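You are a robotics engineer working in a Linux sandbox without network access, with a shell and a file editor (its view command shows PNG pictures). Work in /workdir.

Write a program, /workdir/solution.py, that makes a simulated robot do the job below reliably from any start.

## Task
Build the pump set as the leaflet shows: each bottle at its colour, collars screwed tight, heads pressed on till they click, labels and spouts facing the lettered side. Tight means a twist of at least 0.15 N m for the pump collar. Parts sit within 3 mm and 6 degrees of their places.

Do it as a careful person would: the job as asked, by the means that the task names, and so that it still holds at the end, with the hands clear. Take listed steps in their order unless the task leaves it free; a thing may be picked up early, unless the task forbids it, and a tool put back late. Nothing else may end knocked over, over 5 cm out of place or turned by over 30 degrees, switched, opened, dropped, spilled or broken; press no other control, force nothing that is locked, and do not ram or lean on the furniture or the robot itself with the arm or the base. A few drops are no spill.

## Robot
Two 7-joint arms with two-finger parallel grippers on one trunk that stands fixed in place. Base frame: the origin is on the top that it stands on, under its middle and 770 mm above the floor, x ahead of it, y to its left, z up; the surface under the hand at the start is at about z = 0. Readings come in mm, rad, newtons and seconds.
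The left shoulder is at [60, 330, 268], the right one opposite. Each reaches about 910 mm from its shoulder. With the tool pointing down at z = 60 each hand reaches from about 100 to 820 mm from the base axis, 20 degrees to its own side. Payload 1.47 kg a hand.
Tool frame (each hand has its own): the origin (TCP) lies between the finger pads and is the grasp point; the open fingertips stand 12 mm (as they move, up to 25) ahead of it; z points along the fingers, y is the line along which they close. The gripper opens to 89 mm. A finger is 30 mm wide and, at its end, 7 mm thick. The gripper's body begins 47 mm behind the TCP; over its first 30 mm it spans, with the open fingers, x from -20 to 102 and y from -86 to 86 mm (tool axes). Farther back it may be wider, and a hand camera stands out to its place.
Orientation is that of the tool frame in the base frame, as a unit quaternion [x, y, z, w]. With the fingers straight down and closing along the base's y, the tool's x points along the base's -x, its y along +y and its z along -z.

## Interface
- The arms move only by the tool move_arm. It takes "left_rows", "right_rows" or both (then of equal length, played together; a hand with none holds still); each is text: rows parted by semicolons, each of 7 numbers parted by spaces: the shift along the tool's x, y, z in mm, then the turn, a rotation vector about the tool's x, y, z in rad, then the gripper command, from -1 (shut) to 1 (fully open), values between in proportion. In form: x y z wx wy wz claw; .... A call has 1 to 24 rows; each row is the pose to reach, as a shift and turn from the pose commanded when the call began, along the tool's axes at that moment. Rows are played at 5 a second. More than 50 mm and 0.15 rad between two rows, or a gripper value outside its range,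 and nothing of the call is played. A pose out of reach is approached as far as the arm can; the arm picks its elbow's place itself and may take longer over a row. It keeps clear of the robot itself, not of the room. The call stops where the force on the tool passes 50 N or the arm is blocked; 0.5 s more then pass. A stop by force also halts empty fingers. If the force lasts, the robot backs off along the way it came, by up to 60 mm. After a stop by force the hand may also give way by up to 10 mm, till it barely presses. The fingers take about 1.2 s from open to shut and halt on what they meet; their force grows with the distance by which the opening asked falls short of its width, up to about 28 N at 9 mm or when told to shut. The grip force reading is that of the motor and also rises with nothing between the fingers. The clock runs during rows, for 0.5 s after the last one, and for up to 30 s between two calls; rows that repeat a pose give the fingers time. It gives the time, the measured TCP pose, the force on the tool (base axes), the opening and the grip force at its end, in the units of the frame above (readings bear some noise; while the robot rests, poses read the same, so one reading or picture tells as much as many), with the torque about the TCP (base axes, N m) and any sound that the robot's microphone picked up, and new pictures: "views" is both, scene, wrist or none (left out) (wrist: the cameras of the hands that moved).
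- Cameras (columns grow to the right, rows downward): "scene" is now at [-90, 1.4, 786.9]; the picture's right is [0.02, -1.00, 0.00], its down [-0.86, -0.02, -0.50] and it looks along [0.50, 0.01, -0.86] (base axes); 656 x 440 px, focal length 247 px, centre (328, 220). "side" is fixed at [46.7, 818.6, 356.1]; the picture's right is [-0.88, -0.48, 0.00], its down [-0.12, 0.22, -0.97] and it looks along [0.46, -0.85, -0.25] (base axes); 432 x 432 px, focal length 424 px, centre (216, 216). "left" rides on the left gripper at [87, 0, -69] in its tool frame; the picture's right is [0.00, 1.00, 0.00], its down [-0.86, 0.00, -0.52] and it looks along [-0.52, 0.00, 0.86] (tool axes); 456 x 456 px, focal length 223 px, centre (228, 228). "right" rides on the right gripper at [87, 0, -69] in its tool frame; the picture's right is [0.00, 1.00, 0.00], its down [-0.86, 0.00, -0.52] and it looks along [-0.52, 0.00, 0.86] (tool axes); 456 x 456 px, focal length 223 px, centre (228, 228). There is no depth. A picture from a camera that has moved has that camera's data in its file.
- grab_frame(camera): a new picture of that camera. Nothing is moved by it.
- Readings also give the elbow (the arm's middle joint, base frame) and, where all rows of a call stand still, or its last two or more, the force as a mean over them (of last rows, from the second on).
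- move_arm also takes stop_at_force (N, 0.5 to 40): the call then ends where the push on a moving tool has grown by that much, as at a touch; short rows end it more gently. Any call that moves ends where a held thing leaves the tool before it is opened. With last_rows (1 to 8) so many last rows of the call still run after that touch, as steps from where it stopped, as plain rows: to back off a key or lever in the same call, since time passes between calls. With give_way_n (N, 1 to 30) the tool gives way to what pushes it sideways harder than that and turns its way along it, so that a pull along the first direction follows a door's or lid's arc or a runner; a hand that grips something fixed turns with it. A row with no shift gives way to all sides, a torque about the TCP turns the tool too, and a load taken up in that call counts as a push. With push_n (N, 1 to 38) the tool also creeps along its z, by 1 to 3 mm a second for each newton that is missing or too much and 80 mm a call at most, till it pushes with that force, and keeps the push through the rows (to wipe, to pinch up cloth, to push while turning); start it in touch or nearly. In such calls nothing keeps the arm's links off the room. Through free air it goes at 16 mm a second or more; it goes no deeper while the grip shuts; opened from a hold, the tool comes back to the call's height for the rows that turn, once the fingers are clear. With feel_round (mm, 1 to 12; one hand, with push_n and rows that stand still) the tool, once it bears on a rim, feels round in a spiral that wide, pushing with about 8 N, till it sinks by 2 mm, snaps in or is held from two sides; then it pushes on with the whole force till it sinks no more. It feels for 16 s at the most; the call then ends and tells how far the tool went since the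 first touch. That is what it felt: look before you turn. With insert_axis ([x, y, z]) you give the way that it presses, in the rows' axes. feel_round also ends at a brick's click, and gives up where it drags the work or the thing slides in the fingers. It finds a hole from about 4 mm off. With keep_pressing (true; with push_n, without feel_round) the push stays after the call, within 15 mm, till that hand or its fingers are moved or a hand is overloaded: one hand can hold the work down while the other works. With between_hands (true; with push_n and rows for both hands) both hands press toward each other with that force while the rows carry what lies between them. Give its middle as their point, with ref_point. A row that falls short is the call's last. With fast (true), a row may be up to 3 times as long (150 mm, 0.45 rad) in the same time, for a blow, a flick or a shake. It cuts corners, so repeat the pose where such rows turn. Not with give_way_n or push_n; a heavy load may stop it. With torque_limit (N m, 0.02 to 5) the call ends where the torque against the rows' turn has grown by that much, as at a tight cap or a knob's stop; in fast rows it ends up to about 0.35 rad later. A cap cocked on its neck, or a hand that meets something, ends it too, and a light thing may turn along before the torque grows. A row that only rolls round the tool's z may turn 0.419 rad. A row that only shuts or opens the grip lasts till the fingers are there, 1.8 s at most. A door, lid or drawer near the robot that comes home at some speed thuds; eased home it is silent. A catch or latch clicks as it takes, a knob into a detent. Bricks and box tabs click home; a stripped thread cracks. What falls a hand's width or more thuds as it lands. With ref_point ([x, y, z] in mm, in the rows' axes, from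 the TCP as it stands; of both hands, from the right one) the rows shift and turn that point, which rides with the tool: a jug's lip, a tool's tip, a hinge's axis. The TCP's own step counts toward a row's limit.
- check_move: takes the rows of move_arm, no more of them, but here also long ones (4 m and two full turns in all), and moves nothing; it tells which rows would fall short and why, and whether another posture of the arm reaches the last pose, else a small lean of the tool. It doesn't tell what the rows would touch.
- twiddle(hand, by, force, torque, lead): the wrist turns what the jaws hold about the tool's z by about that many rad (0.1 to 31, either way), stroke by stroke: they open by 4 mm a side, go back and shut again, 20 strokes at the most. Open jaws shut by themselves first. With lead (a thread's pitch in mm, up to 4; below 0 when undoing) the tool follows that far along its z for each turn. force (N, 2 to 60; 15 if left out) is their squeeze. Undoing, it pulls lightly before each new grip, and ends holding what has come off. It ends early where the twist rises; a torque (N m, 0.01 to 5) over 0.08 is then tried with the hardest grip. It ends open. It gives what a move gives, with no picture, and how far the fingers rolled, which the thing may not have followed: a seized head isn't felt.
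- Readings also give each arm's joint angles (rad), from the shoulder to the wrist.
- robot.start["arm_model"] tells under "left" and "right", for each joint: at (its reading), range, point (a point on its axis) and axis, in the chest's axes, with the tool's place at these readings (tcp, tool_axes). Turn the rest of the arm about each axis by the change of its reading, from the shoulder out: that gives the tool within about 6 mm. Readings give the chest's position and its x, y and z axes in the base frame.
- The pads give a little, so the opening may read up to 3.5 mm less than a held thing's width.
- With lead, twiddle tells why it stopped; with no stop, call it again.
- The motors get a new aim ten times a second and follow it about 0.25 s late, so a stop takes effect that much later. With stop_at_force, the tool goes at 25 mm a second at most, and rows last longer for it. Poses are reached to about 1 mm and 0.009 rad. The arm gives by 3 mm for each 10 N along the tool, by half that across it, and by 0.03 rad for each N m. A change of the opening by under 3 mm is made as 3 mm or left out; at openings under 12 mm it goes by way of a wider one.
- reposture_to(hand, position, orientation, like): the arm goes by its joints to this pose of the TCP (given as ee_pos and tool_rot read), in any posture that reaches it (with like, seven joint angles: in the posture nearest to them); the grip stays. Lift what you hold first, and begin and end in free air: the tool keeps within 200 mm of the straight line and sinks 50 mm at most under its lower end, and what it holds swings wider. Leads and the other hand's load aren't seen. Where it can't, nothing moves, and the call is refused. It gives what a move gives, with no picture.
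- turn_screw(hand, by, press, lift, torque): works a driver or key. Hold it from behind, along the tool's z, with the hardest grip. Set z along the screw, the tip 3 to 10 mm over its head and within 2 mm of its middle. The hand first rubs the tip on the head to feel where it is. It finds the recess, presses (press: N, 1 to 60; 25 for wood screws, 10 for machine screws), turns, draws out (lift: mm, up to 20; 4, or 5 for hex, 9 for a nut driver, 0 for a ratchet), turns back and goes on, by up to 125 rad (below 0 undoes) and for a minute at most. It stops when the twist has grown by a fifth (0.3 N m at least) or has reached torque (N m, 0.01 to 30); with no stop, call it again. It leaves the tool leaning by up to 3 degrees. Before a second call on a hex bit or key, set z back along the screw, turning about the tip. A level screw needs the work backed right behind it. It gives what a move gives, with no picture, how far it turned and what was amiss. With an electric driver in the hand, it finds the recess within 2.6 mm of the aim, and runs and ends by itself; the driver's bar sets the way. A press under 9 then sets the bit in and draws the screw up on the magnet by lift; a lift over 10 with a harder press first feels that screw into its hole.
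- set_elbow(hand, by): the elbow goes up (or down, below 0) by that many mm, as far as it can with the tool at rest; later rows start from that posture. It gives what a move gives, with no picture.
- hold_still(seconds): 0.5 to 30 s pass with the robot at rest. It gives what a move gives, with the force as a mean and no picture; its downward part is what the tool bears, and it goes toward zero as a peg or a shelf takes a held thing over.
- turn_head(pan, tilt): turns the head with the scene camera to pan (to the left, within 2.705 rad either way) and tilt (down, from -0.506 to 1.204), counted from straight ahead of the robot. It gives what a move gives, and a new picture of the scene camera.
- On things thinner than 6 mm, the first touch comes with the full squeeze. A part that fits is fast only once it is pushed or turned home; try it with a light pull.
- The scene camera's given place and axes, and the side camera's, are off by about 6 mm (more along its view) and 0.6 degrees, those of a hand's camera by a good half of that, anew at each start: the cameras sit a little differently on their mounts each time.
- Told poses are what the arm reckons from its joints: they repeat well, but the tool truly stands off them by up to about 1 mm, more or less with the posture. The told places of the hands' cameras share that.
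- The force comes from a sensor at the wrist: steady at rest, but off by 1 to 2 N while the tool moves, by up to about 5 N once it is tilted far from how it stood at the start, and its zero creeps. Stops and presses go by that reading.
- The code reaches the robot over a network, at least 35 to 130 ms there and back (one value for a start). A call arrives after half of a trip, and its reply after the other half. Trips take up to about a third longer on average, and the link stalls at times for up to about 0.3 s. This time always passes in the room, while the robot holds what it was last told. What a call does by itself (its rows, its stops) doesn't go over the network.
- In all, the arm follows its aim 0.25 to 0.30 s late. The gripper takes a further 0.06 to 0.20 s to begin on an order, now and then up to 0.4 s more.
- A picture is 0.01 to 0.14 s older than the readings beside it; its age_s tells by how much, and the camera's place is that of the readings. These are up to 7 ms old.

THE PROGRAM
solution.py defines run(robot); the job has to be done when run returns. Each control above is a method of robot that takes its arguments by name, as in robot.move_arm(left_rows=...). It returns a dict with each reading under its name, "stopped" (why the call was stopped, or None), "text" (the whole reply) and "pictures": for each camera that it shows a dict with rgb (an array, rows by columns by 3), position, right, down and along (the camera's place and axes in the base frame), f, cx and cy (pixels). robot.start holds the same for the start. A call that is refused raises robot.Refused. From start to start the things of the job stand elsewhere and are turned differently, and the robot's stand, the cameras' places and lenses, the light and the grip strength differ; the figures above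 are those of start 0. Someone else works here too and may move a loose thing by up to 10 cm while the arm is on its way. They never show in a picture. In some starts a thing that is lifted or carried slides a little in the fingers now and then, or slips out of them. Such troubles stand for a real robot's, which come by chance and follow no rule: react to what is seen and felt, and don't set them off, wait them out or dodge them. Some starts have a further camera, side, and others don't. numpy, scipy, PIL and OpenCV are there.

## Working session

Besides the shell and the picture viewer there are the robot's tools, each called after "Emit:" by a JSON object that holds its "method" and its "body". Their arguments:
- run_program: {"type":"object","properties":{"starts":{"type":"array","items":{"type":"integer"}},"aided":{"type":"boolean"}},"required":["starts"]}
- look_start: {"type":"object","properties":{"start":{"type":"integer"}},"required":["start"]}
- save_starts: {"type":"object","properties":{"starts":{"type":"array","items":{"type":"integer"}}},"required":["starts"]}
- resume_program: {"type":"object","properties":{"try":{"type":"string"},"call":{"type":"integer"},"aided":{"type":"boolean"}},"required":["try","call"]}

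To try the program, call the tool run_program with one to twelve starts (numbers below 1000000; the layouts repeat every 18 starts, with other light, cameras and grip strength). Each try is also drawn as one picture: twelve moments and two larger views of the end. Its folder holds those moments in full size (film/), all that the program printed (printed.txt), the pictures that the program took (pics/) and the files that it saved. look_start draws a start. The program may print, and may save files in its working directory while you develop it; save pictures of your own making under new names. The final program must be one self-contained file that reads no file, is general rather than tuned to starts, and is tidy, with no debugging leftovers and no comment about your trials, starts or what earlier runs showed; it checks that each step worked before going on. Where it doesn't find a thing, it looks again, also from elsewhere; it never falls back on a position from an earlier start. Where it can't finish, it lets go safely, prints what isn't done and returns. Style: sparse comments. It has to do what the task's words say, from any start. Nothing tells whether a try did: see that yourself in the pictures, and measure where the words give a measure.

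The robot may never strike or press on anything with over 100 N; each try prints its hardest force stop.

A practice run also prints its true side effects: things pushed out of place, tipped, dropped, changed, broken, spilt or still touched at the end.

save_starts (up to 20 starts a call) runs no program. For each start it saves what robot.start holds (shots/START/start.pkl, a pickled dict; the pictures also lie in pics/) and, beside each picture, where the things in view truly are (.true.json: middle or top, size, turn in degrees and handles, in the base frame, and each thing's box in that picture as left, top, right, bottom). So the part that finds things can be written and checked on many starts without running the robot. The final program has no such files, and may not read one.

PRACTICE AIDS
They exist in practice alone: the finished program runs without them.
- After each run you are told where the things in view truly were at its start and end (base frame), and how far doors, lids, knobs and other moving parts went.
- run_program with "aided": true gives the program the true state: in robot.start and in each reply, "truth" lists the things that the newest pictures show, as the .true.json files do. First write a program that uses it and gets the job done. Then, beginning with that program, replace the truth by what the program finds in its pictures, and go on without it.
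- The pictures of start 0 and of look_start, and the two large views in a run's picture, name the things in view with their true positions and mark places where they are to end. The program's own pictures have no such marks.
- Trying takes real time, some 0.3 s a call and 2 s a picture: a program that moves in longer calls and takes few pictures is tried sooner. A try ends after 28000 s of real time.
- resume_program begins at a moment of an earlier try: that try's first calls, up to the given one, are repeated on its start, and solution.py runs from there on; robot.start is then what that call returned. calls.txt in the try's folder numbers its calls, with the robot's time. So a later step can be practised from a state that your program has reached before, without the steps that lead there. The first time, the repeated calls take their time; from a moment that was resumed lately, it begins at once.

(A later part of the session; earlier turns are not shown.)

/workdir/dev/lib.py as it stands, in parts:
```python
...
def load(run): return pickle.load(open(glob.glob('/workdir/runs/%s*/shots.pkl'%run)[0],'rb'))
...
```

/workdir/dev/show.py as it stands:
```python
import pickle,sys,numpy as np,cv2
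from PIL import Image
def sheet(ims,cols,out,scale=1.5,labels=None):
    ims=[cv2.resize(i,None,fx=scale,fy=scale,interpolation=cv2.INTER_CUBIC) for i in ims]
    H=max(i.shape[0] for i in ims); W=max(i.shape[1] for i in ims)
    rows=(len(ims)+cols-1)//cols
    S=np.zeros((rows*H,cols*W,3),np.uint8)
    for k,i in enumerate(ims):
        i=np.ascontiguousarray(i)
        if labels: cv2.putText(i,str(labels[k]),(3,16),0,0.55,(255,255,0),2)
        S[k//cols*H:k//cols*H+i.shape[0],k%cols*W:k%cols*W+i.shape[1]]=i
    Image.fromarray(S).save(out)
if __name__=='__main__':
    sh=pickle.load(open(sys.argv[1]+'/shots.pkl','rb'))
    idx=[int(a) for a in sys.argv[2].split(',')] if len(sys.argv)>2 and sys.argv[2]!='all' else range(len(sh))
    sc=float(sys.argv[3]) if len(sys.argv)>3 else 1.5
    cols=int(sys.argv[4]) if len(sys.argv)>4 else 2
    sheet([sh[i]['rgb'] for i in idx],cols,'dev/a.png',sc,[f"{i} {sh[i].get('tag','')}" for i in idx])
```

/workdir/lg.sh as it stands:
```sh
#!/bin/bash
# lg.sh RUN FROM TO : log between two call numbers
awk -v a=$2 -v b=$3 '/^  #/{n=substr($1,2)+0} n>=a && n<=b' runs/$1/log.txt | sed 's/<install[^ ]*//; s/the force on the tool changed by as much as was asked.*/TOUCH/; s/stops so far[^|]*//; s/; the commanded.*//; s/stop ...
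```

Emit:
{"method": "run_program", "body": {"starts": [49,53,39,42,43,44,46,47,48,50,51,52], "aided": true}}

```text
start 49: the simulator could not run this start; take another

start 53: the program ran to its end; ended at 847 s after 453 calls; force stops 0; side effects: none; picture: runs/023_start53/film.png
truly, at the start (base frame, mm): pump caddy middle [290.0, 139.0, 20.0], turned 37.0 degrees; teal pump bottle middle [324.0, 348.0, 64.0], turned 8.0 degrees; dip tube pump middle [401.0, -100.0, 81.0], turned -88.0 degrees; purple pump bottle middle [415.0, 377.0, 64.0], turned 98.0 degrees; dip tube pump middle [403.0, -162.0, 81.0], turned -88.0 degrees; orange pump bottle middle [177.0, 477.0, 24.0], turned -147.0 degrees; dip tube pump middle [404.0, -224.0, 81.0], turned -88.0 degrees; pump collar middle [316.0, -102.0, 18.0], turned -88.0 degrees; pump head middle [220.0, -80.0, 19.0], turned 142.0 degrees; pump collar middle [318.0, -164.0, 18.0], turned -88.0 degrees; pump head middle [233.0, -147.0, 19.0], turned 78.0 degrees; pump collar middle [333.0, -242.0, 18.0], turned -16.0 degrees; pump head middle [263.0, -234.0, 19.0], turned 169.0 degrees; pump parts rack middle [313.0, -164.0, 56.0], turned -88.0 degrees; leaflet middle [609.0, 208.0, 133.0], turned -100.0 degrees; bottle board middle [310.0, 382.0, 4.0], turned -78.0 degrees
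truly, at the end (base frame, mm): pump caddy middle [290.0, 139.0, 20.0], turned 37.0 degrees; teal pump bottle middle [230.0, 94.0, 68.0], turned 36.0 degrees; dip tube pump middle [231.0, 95.0, 93.0], turned -84.0 degrees; purple pump bottle middle [290.0, 139.0, 68.0], turned 37.0 degrees; dip tube pump middle [290.0, 139.0, 93.0], turned -83.0 degrees; orange pump bottle middle [350.0, 183.0, 68.0], turned 37.0 degrees; dip tube pump middle [350.0, 183.0, 93.0], turned -23.0 degrees; pump collar middle [230.0, 94.0, 120.0], turned -124.0 degrees; pump head middle [238.0, 84.0, 161.0], turned 36.0 degrees; pump collar middle [290.0, 139.0, 120.0], turned -136.0 degrees; pump head middle [298.0, 128.0, 160.0], turned 37.0 degrees; pump collar middle [350.0, 183.0, 120.0], turned -80.0 degrees; pump head middle [358.0, 172.0, 160.0], turned 36.0 degrees; striped box lid middle [255.0, -665.0, 377.0], turned -115.0 degrees; sand satin eyeshadow palette lid middle [215.0, -584.0, 205.0], turned to -0.0 degrees (shut 0.0, open 115.0); sand satin eyeshadow palette middle [215.0, -584.0, 197.0], turned -90.0 degrees
truly, parts that move: sand satin eyeshadow palette lid turns from 0 (shut) to 115 (open) degrees: -0 at the start, -0 to -0 on the way, -0 at the end
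The pump set is built.

start 39: the simulator could not run this start; take another

start 42: the simulator could not run this start; take another

start 43: the program ran to its end; ended at 1038 s after 562 calls; force stops 0; side effects: none; picture: runs/023_start43/film.png
truly, at the start (base frame, mm): pump caddy middle [341.0, 119.0, 20.0], turned -12.0 degrees; teal pump bottle middle [314.0, 377.0, 64.0], turned 25.0 degrees; dip tube pump middle [391.0, -137.0, 81.0], turned -86.0 degrees; purple pump bottle middle [516.0, 415.0, 24.0], turned 29.0 degrees; dip tube pump middle [396.0, -199.0, 81.0], turned -86.0 degrees; orange pump bottle middle [188.0, 361.0, 64.0], turned 71.0 degrees; dip tube pump middle [400.0, -260.0, 81.0], turned -86.0 degrees; pump collar middle [335.0, -109.0, 18.0], turned -118.0 degrees; pump head middle [201.0, -47.0, 11.0], turned -79.0 degrees; pump collar middle [285.0, -223.0, 18.0], turned 38.0 degrees; pump head middle [206.0, -205.0, 19.0], turned 66.0 degrees; pump collar middle [289.0, -310.0, 18.0], turned 112.0 degrees; pump head middle [212.0, -322.0, 19.0], turned -6.0 degrees; pump parts rack middle [306.0, -205.0, 56.0], turned -86.0 degrees; leaflet middle [637.0, 153.0, 133.0], turned -81.0 degrees; hair roller middle [300.0, -554.0, 133.0], turned 180.0 degrees
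truly, at the end (base frame, mm): pump caddy middle [341.0, 119.0, 20.0], turned -13.0 degrees; teal pump bottle middle [269.0, 134.0, 68.0], turned -13.0 degrees; dip tube pump middle [269.0, 133.0, 93.0], turned -104.0 degrees; purple pump bottle middle [342.0, 119.0, 68.0], turned -13.0 degrees; dip tube pump middle [341.0, 119.0, 93.0], turned -13.0 degrees; orange pump bottle middle [413.0, 103.0, 68.0], turned -15.0 degrees; dip tube pump middle [414.0, 104.0, 93.0], turned -44.0 degrees; pump collar middle [342.0, 119.0, 120.0], turned 123.0 degrees; pump head middle [338.0, 105.0, 160.0], turned -12.0 degrees; pump collar middle [413.0, 103.0, 120.0], turned 17.0 degrees; pump head middle [266.0, 120.0, 160.0], turned -12.0 degrees; pump collar middle [269.0, 134.0, 120.0], turned -63.0 degrees; pump head middle [411.0, 90.0, 161.0], turned -13.0 degrees; sand satin eyeshadow palette lid middle [215.0, -634.0, 205.0], turned to -0.0 degrees (shut 0.0, open 115.0); sand satin eyeshadow palette middle [215.0, -634.0, 197.0], turned -90.0 degrees; hair roller middle [200.0, -554.0, 133.0], turned 180.0 degrees
truly, parts that move: sand satin eyeshadow palette lid turns from 0 (shut) to 115 (open) degrees: -0 at the start, -0 to -0 on the way, -0 at the end; white drawer unit top drawer slides from 0 (shut) to 250 (open) mm: -0 at the start, -0 to -0 on the way, -0 at the end
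[705] the right arm can't go its way
[735] the head has moved
The pump set is built.

start 44: the program ran to its end; ended at 772 s after 430 calls; force stops 0; side effects: none; picture: runs/023_start44/film.png
truly, at the start (base frame, mm): pump caddy middle [351.0, 2.0, 20.0], turned -179.0 degrees; teal pump bottle middle [367.0, 291.0, 64.0], turned -82.0 degrees; dip tube pump middle [465.0, -160.0, 81.0], turned -101.0 degrees; purple pump bottle middle [516.0, 370.0, 62.0], turned 49.0 degrees; dip tube pump middle [453.0, -220.0, 81.0], turned -101.0 degrees; orange pump bottle middle [239.0, 334.0, 64.0], turned -120.0 degrees; dip tube pump middle [440.0, -281.0, 81.0], turned -101.0 degrees; pump collar middle [412.0, -116.0, 18.0], turned 164.0 degrees; pump head middle [260.0, -113.0, 19.0], turned -110.0 degrees; pump collar middle [369.0, -204.0, 18.0], turned -101.0 degrees; pump head middle [283.0, -186.0, 19.0], turned -101.0 degrees; pump collar middle [387.0, -268.0, 18.0], turned 12.0 degrees; pump head middle [224.0, -238.0, 19.0], turned -59.0 degrees; pump parts rack middle [365.0, -203.0, 56.0], turned -101.0 degrees; leaflet middle [674.0, 182.0, 133.0], turned -86.0 degrees; bottle board middle [367.0, 332.0, 4.0], turned -87.0 degrees
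truly, at the end (base frame, mm): pump caddy middle [351.0, 2.0, 20.0], turned -179.0 degrees; teal pump bottle middle [426.0, 3.0, 68.0], turned -179.0 degrees; dip tube pump middle [427.0, 3.0, 93.0], turned -118.0 degrees; purple pump bottle middle [352.0, 2.0, 68.0], turned -179.0 degrees; dip tube pump middle [353.0, 2.0, 93.0], turned -57.0 degrees; orange pump bottle middle [278.0, 0.0, 68.0], turned -179.0 degrees; dip tube pump middle [278.0, 1.0, 93.0], turned -23.0 degrees; pump collar middle [278.0, 0.0, 120.0], turned 86.0 degrees; pump head middle [427.0, 17.0, 161.0], turned -179.0 degrees; pump collar middle [426.0, 3.0, 120.0], turned -170.0 degrees; pump head middle [353.0, 16.0, 161.0], turned -179.0 degrees; pump collar middle [352.0, 2.0, 120.0], turned -87.0 degrees; pump head middle [277.0, 14.0, 161.0], turned -179.0 degrees; sand satin eyeshadow palette lid middle [265.0, -634.0, 205.0], turned to -0.0 degrees (shut 0.0, open 115.0); sand satin eyeshadow palette middle [265.0, -634.0, 197.0], turned -90.0 degrees; hair roller middle [250.0, -554.0, 133.0], turned -180.0 degrees
truly, parts that move: sand satin eyeshadow palette lid turns from 0 (shut) to 115 (open) degrees: -0 at the start, -0 to -0 on the way, -0 at the end
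The pump set is built.

start 46: the simulator could not run this start; take another

start 47: the program ran to its end; ended at 1078 s after 565 calls; force stops 0; side effects: none; picture: runs/023_start47/film.png
truly, at the start (base frame, mm): pump caddy middle [312.0, 114.0, 20.0], turned 178.0 degrees; teal pump bottle middle [385.0, 341.0, 64.0], turned 167.0 degrees; dip tube pump middle [475.0, -146.0, 81.0], turned -90.0 degrees; purple pump bottle middle [487.0, 293.0, 64.0], turned 35.0 degrees; dip tube pump middle [475.0, -208.0, 81.0], turned -90.0 degrees; orange pump bottle middle [273.0, 276.0, 64.0], turned -27.0 degrees; dip tube pump middle [476.0, -270.0, 81.0], turned -90.0 degrees; pump collar middle [403.0, -110.0, 18.0], turned -122.0 degrees; pump head middle [236.0, -115.0, 8.0], turned -124.0 degrees; pump collar middle [429.0, -215.0, 18.0], turned 119.0 degrees; pump head middle [275.0, -180.0, 19.0], turned 76.0 degrees; pump collar middle [340.0, -267.0, 18.0], turned 3.0 degrees; pump head middle [273.0, -314.0, 19.0], turned 81.0 degrees; pump parts rack middle [385.0, -208.0, 56.0], turned -90.0 degrees; hair roller middle [350.0, -554.0, 133.0], turned 180.0 degrees; hair roller middle [300.0, -554.0, 133.0], turned 180.0 degrees
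truly, at the end (base frame, mm): pump caddy middle [312.0, 114.0, 20.0], turned 178.0 degrees; teal pump bottle middle [386.0, 112.0, 68.0], turned 178.0 degrees; dip tube pump middle [387.0, 112.0, 93.0], turned -36.0 degrees; purple pump bottle middle [313.0, 114.0, 68.0], turned 178.0 degrees; dip tube pump middle [313.0, 113.0, 93.0], turned -33.0 degrees; orange pump bottle middle [239.0, 118.0, 68.0], turned 178.0 degrees; dip tube pump middle [238.0, 117.0, 93.0], turned -34.0 degrees; pump collar middle [386.0, 112.0, 120.0], turned 149.0 degrees; pump head middle [235.0, 131.0, 160.0], turned -165.0 degrees; pump collar middle [313.0, 114.0, 120.0], turned 13.0 degrees; pump head middle [313.0, 127.0, 160.0], turned 178.0 degrees; pump collar middle [239.0, 118.0, 120.0], turned 73.0 degrees; pump head middle [388.0, 126.0, 160.0], turned 178.0 degrees; sand satin eyeshadow palette lid middle [265.0, -634.0, 205.0], turned to -0.0 degrees (shut 0.0, open 115.0); sand satin eyeshadow palette middle [265.0, -634.0, 197.0], turned -90.0 degrees; hair roller middle [250.0, -554.0, 133.0], turned 180.0 degrees
truly, parts that move: sand satin eyeshadow palette lid turns from 0 (shut) to 115 (open) degrees: -0 at the start, -0 to -0 on the way, -0 at the end; white drawer unit top drawer slides from 0 (shut) to 250 (open) mm: -0 at the start, -0 to -0 on the way, -0 at the end
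[465] the collar isn't where it was seen
[658] no collar is within reach
[960] the head lies awkwardly
The pump set is built.

start 48: the program ran to its end; ended at 815 s after 455 calls; force stops 0; side effects: none; picture: runs/023_start48/film.png
truly, at the start (base frame, mm): pump caddy middle [342.0, 122.0, 20.0], turned -74.0 degrees; teal pump bottle middle [322.0, 362.0, 64.0], turned 58.0 degrees; dip tube pump middle [440.0, -147.0, 81.0], turned -93.0 degrees; purple pump bottle middle [414.0, 369.0, 64.0], turned -70.0 degrees; dip tube pump middle [436.0, -209.0, 81.0], turned -93.0 degrees; orange pump bottle middle [221.0, 298.0, 64.0], turned -107.0 degrees; dip tube pump middle [433.0, -271.0, 81.0], turned -93.0 degrees; pump collar middle [367.0, -111.0, 18.0], turned 126.0 degrees; pump head middle [308.0, -99.0, 19.0], turned -166.0 degrees; pump collar middle [335.0, -196.0, 18.0], turned -160.0 degrees; pump head middle [247.0, -238.0, 19.0], turned 48.0 degrees; pump collar middle [348.0, -266.0, 18.0], turned -93.0 degrees; pump head middle [254.0, -337.0, 8.0], turned 7.0 degrees; pump parts rack middle [347.0, -204.0, 56.0], turned -93.0 degrees; bottle board middle [343.0, 335.0, 4.0], turned -84.0 degrees; leaflet middle [693.0, 101.0, 133.0], turned -93.0 degrees
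truly, at the end (base frame, mm): pump caddy middle [342.0, 122.0, 20.0], turned -74.0 degrees; teal pump bottle middle [323.0, 193.0, 68.0], turned -74.0 degrees; dip tube pump middle [323.0, 193.0, 93.0], turned -135.0 degrees; purple pump bottle middle [343.0, 123.0, 68.0], turned -74.0 degrees; dip tube pump middle [343.0, 124.0, 93.0], turned -104.0 degrees; orange pump bottle middle [363.0, 51.0, 68.0], turned -73.0 degrees; dip tube pump middle [363.0, 51.0, 93.0], turned -13.0 degrees; pump collar middle [363.0, 51.0, 120.0], turned 124.0 degrees; pump head middle [310.0, 190.0, 160.0], turned -74.0 degrees; pump collar middle [343.0, 123.0, 120.0], turned 160.0 degrees; pump head middle [330.0, 120.0, 160.0], turned -74.0 degrees; pump collar middle [323.0, 193.0, 120.0], turned -58.0 degrees; pump head middle [349.0, 47.0, 160.0], turned -74.0 degrees; sand satin eyeshadow palette lid middle [265.0, -634.0, 205.0], turned to -0.0 degrees (shut 0.0, open 115.0); sand satin eyeshadow palette middle [265.0, -634.0, 197.0], turned -90.0 degrees; hair roller middle [250.0, -554.0, 133.0], turned 180.0 degrees
truly, parts that move: sand satin eyeshadow palette lid turns from 0 (shut) to 115 (open) degrees: -0 at the start, -0 to -0 on the way, -0 at the end
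[708] the head lies awkwardly
The pump set is built.

start 50: the simulator could not run this start; take another

start 51: the simulator could not run this start; take another

start 52: the program ran to its end; ended at 828 s after 420 calls; force stops 0; side effects: none; picture: runs/023_start52/film.png
truly, at the start (base frame, mm): pump caddy middle [309.0, 163.0, 20.0], turned -122.0 degrees; teal pump bottle middle [403.0, 434.0, 64.0], turned -45.0 degrees; dip tube pump middle [486.0, -64.0, 81.0], turned -90.0 degrees; purple pump bottle middle [470.0, 321.0, 61.0], turned -133.0 degrees; dip tube pump middle [486.0, -126.0, 81.0], turned -90.0 degrees; orange pump bottle middle [258.0, 357.0, 64.0], turned 164.0 degrees; dip tube pump middle [486.0, -188.0, 81.0], turned -90.0 degrees; pump collar middle [379.0, -45.0, 18.0], turned 103.0 degrees; pump head middle [298.0, -46.0, 19.0], turned 25.0 degrees; pump collar middle [427.0, -130.0, 18.0], turned -138.0 degrees; pump head middle [312.0, -124.0, 19.0], turned -90.0 degrees; pump collar middle [429.0, -238.0, 16.0], turned 103.0 degrees; pump head middle [325.0, -211.0, 19.0], turned 159.0 degrees; pump parts rack middle [396.0, -125.0, 56.0], turned -90.0 degrees; bottle board middle [354.0, 398.0, 4.0], turned -93.0 degrees; leaflet middle [669.0, 210.0, 133.0], turned -89.0 degrees
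truly, at the end (base frame, mm): pump caddy middle [309.0, 163.0, 20.0], turned -122.0 degrees; teal pump bottle middle [348.0, 227.0, 68.0], turned -122.0 degrees; dip tube pump middle [348.0, 227.0, 93.0], turned 178.0 degrees; purple pump bottle middle [310.0, 163.0, 68.0], turned -122.0 degrees; dip tube pump middle [310.0, 164.0, 93.0], turned -2.0 degrees; orange pump bottle middle [270.0, 100.0, 68.0], turned -123.0 degrees; dip tube pump middle [270.0, 101.0, 93.0], turned -62.0 degrees; pump collar middle [348.0, 227.0, 120.0], turned 121.0 degrees; pump head middle [337.0, 234.0, 160.0], turned -122.0 degrees; pump collar middle [310.0, 163.0, 120.0], turned 0.0 degrees; pump head middle [298.0, 171.0, 160.0], turned -122.0 degrees; pump collar middle [270.0, 100.0, 120.0], turned 156.0 degrees; pump head middle [258.0, 108.0, 160.0], turned -122.0 degrees; striped box lid middle [305.0, -665.0, 377.0], turned -115.0 degrees; striped box middle [305.0, -665.0, 325.0], turned -115.0 degrees; hair roller middle [250.0, -504.0, 133.0], turned -180.0 degrees
truly, parts that move: sand satin eyeshadow palette lid turns from 0 (shut) to 115 (open) degrees: -0 at the start, -0 to -0 on the way, -0 at the end
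The pump set is built.
```

```bash
cd /workdir; free -m | head -2; ls runs/023_start49 runs/023_start39 2>&1 | head; tail -3 runs/023_start49/log.txt 2>/dev/null| cut -c1-200; ./lg.sh 023_start47 515 570 200 | grep -v "travel<"
```

```text
               total        used        free      shared  buff/cache   available
Mem:            3984         327        3572          13         309        3656
runs/023_start39:
log.txt
pics
printed.txt
solution.py

runs/023_start49:
log.txt
pics
printed.txt
  #121 [207.1] l move grip<let_go<insert<install p[189.9, 180.6, 101.9] w64.0 F[0, 0, 0]  
  #122 [208.8] l move let_go<insert<install p[197.5, 161.9, 142.2] w64.0 F[0, 0, 0]  
  #123 shot 30 left insert<install
  #516 shot 117 left check_load<hand_over
    first 0.80 best 0.82 n 111 of 59
 load head slid [-0.2 -0.4 -0.4] [-0.5 -0.6  0.1] [319.6 -12.7 318.9] err [-0.4  0.3 -1.1] yaw -34.2/-33.0 tilt 47.1/49.0
  #517 [1005.0] r mv grip<hand_over p[200.1, -474.5, 370.4] w36.9 F[0, 0, 0]  
  #521 [1012.7] r mv reach<hand_over p[304.7, -86.6, 366.7] w36.9 F[0, 0, 0]  
  #522 [1014.6] r mv hand_over p[318.3, -49.4, 351.6] w36.9 F[0, 0, 0]  
  #523 [1016.5] r mv hand_over p[328.4, -25.1, 342.6] w36.9 F[0, 0, 0] {'stop': 5} 
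  #524 [1018.1] r mv grip<hand_over p[328.4, -25.3, 342.5] w24.7 F[-1, 0, 0]  
  #525 [1019.6] l mv grip<let_go<hand_over p[314.9, 15.2, 327.2] w26.8 F[1, 1, 0]  
  #526 [1021.4] l mv let_go<hand_over p[283.4, 30.3, 355.3] w26.8 F[1, 0, 0]  
  #527 [1022.4] l mv hand_over p[262.4, 40.9, 374.4] w26.8 F[1, 0, 0]  
  #533 shot 118 right check_load<insert
    first 0.60 best 0.61 n 61 of 59
 load head slid [-0.2  1.1  0.7] [ 1.6  0.8 -1.9] [239.6 131.5 211. ] err [ 2.6 -0.5 -1. ] yaw 176.0/-170.0 tilt 2.0/3.0
 caddy [311.9 114.6  19.4] err [-0.1  0.6 -0.6] yaw 178.0/178.0 tilt 0.1/0.0
 on_seat collar 2 sup 0.85 n 104 off [-0.2 -0.2 -0. ] [238.2 117.5 119.4] err [ 0.2  0.5 -0.6] yaw 178.0/75.0 tilt 0.1/0.0
  #534 [1035.8] r mv reach<insert p[238.5, 119.3, 204.3] w24.4 F[0, 0, 0]  
  #535 shot 119 right check_load<insert
    first 0.64 best 0.64 n 58 of 59
 load head slid [-0.5  1.2  0.7] [ 1.9  1.8 -3.6] [239.3 131.1 179.7] err [ 3.3  0.1 -1.3] yaw 176.3/-168.0 tilt 1.1/1.0
 caddy [311.6 114.5  19.3] err [-0.4  0.5 -0.7] yaw 178.0/178.0 tilt 0.1/0.0
 on_seat collar 2 sup 0.84 n 107 off [-0.2 -0.2 -0. ] [237.8 117.4 119.3] err [-0.2  0.4 -0.7] yaw 178.0/75.0 tilt 0.1/0.0
  #536 [1037.9] r mv reach<insert p[238.4, 119.3, 204.2] w24.4 F[0, 0, 0]  
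  #537 [1039.6] r mv lower<insert p[238.5, 120.3, 194.7] w24.4 F[-1, 0, 0] {'stop': 4} stopped in row 4 (right hand): TOUCH
  #538 [1040.8] r mv lower<insert p[238.9, 118.8, 196.7] w24.4 F[0, 0, 0]  
  #539 [1042.4] r mv lower<insert p[238.7, 119.1, 192.6] w24.4 F[-1, 0, 3] {'stop': 3} 
  #540 [1045.0] r mv insert p[239.0, 119.8, 184.0] w24.4 F[-3, -4, 18] {'stop': 26} heard: snap
   OFF by [-0.2  0.5  9.4]
  #541 [1046.1] r mv insert p[239.3, 119.0, 183.9] w24.4 F[-1, 0, 1]  
  #542 [1047.5] r mv grip<let_go<insert p[239.3, 119.1, 183.9] w36.9 F[0, 0, 0]  
  #543 [1049.4] r mv let_go<insert p[239.1, 139.0, 224.1] w36.9 F[0, 0, 0]  
  #544 shot 120 right insert
 caddy [311.3 114.5  19.3] err [-0.7  0.5 -0.7] yaw 178.0/178.0 tilt 0.1/0.0
 on_seat head 2 sup 0.70 n 67 off [-0.2  0.1 -0.5] [237.8 130.9 159. ] err [ 2.8 -0.1 -1. ] yaw 179.1/-165.0 tilt 0.1/1.0
== call 544 t 1049 cpu 152 point_spout [0]
  #550 [1065.7] l mv peek<point_spout p[385.5, 112.3, 229.1] w26.8 F[1, 0, 0]  
  #551 shot 121 left peek<point_spout
 caddy [312.5 115.3  19.3] err [ 0.5  1.3 -0.7] yaw 177.8/178.0 tilt 0.1/0.0
 on_seat head 0 sup 0.97 n 77 off [-0.7 -0.  -0.9] [387.8 126.4 158.6] err [-0.2  0.4 -1.4] yaw 177.5/178.0 tilt 0.1/1.0
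== call 551 t 1066 cpu 155 point_spout [1]
  #553 [1068.6] l mv peek<point_spout p[312.7, 115.8, 229.4] w26.8 F[1, 0, 0]  
  #554 shot 122 left peek<point_spout
 caddy [312.3 115.4  19.3] err [ 0.3  1.4 -0.7] yaw 177.7/178.0 tilt 0.1/0.0
 on_seat head 1 sup 0.88 n 77 off [-0.4  0.4  0.8] [313.2 128.9 160.3] err [0.2 1.9 0.3] yaw 177.7/178.0 tilt 0.1/1.0
== call 554 t 1069 cpu 155 point_spout [2]
  #556 [1071.4] l mv peek<point_spout p[238.5, 118.3, 229.5] w26.8 F[1, 0, 0]  
  #557 shot 123 left peek<point_spout
 caddy [312.5 115.   19.4] err [ 0.5  1.  -0.6] yaw 177.7/178.0 tilt 0.1/0.0
 on_seat head 2 sup 0.66 n 76 off [-0.1  0.3 -0.2] [239.2 131.7 159.3] err [ 4.2  0.7 -0.7] yaw 177.7/-165.0 tilt 0.1/1.0
end t 1078 cpu 155 mv errors [0.57 1.03 8.46]
```

```bash
cd /workdir/dev; python3 - <<'EOF'
from lib import *
S=load('023_start47')
sheet([S[i]['rgb'][130:400,100:356] for i in (117,118,119,120,123)],5,'/workdir/pics/p1.png',1.25)
EOF
cd ..; ./lg.sh 023_start47 245 256 200 | grep -v "travel<"; echo ...; grep -n -A12 "^survey" runs/023_start47/log.txt | grep -v "#" | cut -c1-150 | tail -32
```

```text
  #245 shot 57 left peek<survey
  #247 [491.8] l mv peek<survey p[440.9, 376.4, 329.8] w88.4 F[0, 1, 0]  
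  #248 shot 58 left peek<survey
  #250 [496.5] l mv peek<survey p[330.5, 435.9, 330.1] w88.4 F[0, 0, 0]  
  #251 shot 59 left peek<survey
  #252 [498.6] r mv grip<survey p[199.9, -475.1, 370.2] w88.9 F[0, 0, 0]  
  #255 [507.6] r mv peek<survey p[320.9, -304.0, 330.0] w88.9 F[0, 0, 0]  
  #256 shot 60 right peek<survey
...
58:survey: caddy [312.  114.9  -0.6] yaw 177.9 tilt 0.1 rack [ 386.  -208.2   -1. ] yaw -89.4 tilt 0.0 
59-     pump [ 475.3 -145.3  111.2] yaw -89.4 tilt 0.0 True
60-     pump [ 475.8 -206.9  111.2] yaw -89.4 tilt 0.0 True
61-     pump [ 476.5 -269.   111.1] yaw -89.4 tilt 0.1 True
62-     teal bottle [385.5 341.8   7.3] yaw -12.7 tilt 0.0 True
63-     purple bottle [487.  292.9   8. ] yaw 35.6 tilt 0.0 True
64-     orange bottle [271.9 276.6   7.1] yaw 153.0 tilt 0.0 True
65-     collar [ 403.  -109.9    6.7] yaw 12.8 tilt 0.0 True
66-     collar [ 341.7 -266.3    6.9] yaw 5.0 tilt 6.9 False
67-     collar [ 429.  -214.6    7.2] yaw 11.1 tilt 0.0 True
68-     head [ 250.9 -124.9    7.3] yaw -120.4 tilt 75.6 False
69-     head [ 262.5 -176.4    5.4] yaw 75.6 tilt 0.0 True
70-     head [ 259.4 -312.6    3.6] yaw 82.4 tilt 0.0 True
--
433:survey: caddy [311.8 114.9  -0.2] yaw 177.7 tilt 0.0 rack [ 385.7 -208.7   -0.9] yaw -89.6 tilt 0.0 
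434-     collar [ 428.9 -288.5    6.1] yaw -3.7 tilt 7.3 False
435-     collar [ 430.  -216.1    5. ] yaw 3.9 tilt 8.4 False
436-     head [ 259.5 -313.     3.7] yaw 81.9 tilt 0.0 True
437-     head [ 262.6 -178.4    4.3] yaw 75.6 tilt 7.4 False
438-     head [ 250.4 -125.3    6.7] yaw -119.1 tilt 75.3 False
--
566:survey: caddy [311.8 114.9  -0. ] yaw 177.8 tilt 0.0 rack [ 385.7 -208.4   -1.1] yaw -89.5 tilt 0.0 
567-     collar [ 428.2 -286.5    7.2] yaw -3.3 tilt 6.5 False
568-     head [ 259.6 -312.     5.4] yaw 79.4 tilt 0.0 True
569-     head [ 262.4 -176.2    5.2] yaw 75.1 tilt 0.0 True
570-     head [ 251.2 -125.5    6.3] yaw -124.1 tilt 69.0 False
```

View /workdir/pics/p1.png

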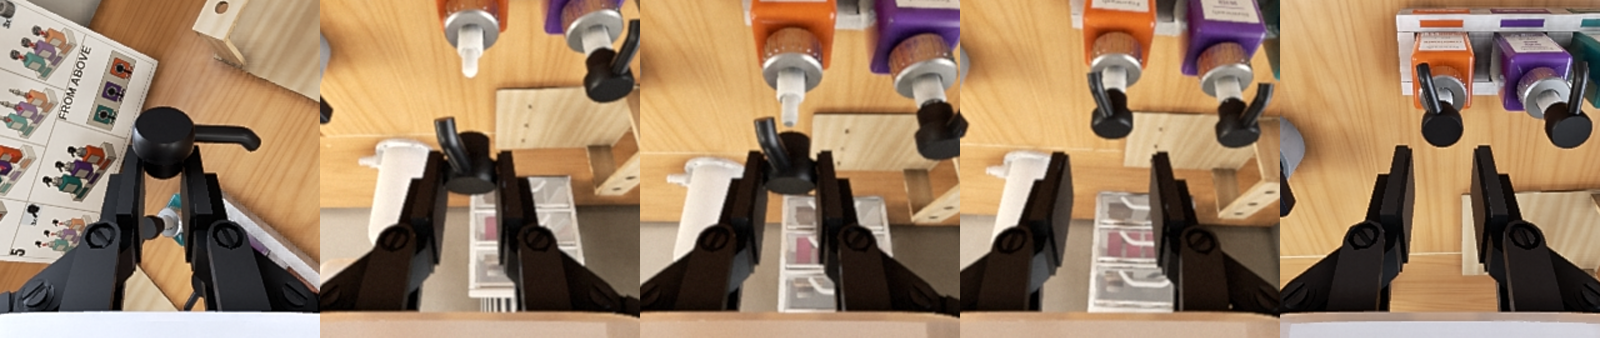

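```bash
cd /workdir; wc -l src/*.py; cat mk.sh; cat lg.sh; ls runs | tail -20
```

```text
  148 src/10_geom.py
   87 src/20_shapes.py
  215 src/30_fit.py
  190 src/40_find.py
   98 src/45_kinds.py
  338 src/50_arm.py
  159 src/60_world.py
  519 src/70_job.py
 1754 total
#!/bin/sh
cd /workdir
if [ "$1" = dev ]; then cat src/*.py dev/wrap.py > solution.py; else cat src/*.py > solution.py; fi
python3 -c "import ast;ast.parse(open('solution.py').read())" && wc -l solution.py
#!/bin/bash
# lg.sh RUN FROM TO : log between two call numbers
awk -v a=$2 -v b=$3 '/^  #/{n=substr($1,2)+0} n>=a && n<=b' runs/$1/log.txt | sed 's/<install[^ ]*//; s/the force on the tool changed by as much as was asked.*/TOUCH/; s/stops so far[^|]*//; s/; the commanded.*//; s/stop_at_force/stop/; s/ move / mv /; s/(the readings.*//' | grep -v "(sup" | cut -c1-${4:-190}
019_start13
019_start17
019_start2
019_start4
019_start9
020_start1
021_start2
022_start17
023_start39
023_start42
023_start43
023_start44
023_start46
023_start47
023_start48
023_start49
023_start50
023_start51
023_start52
023_start53
```

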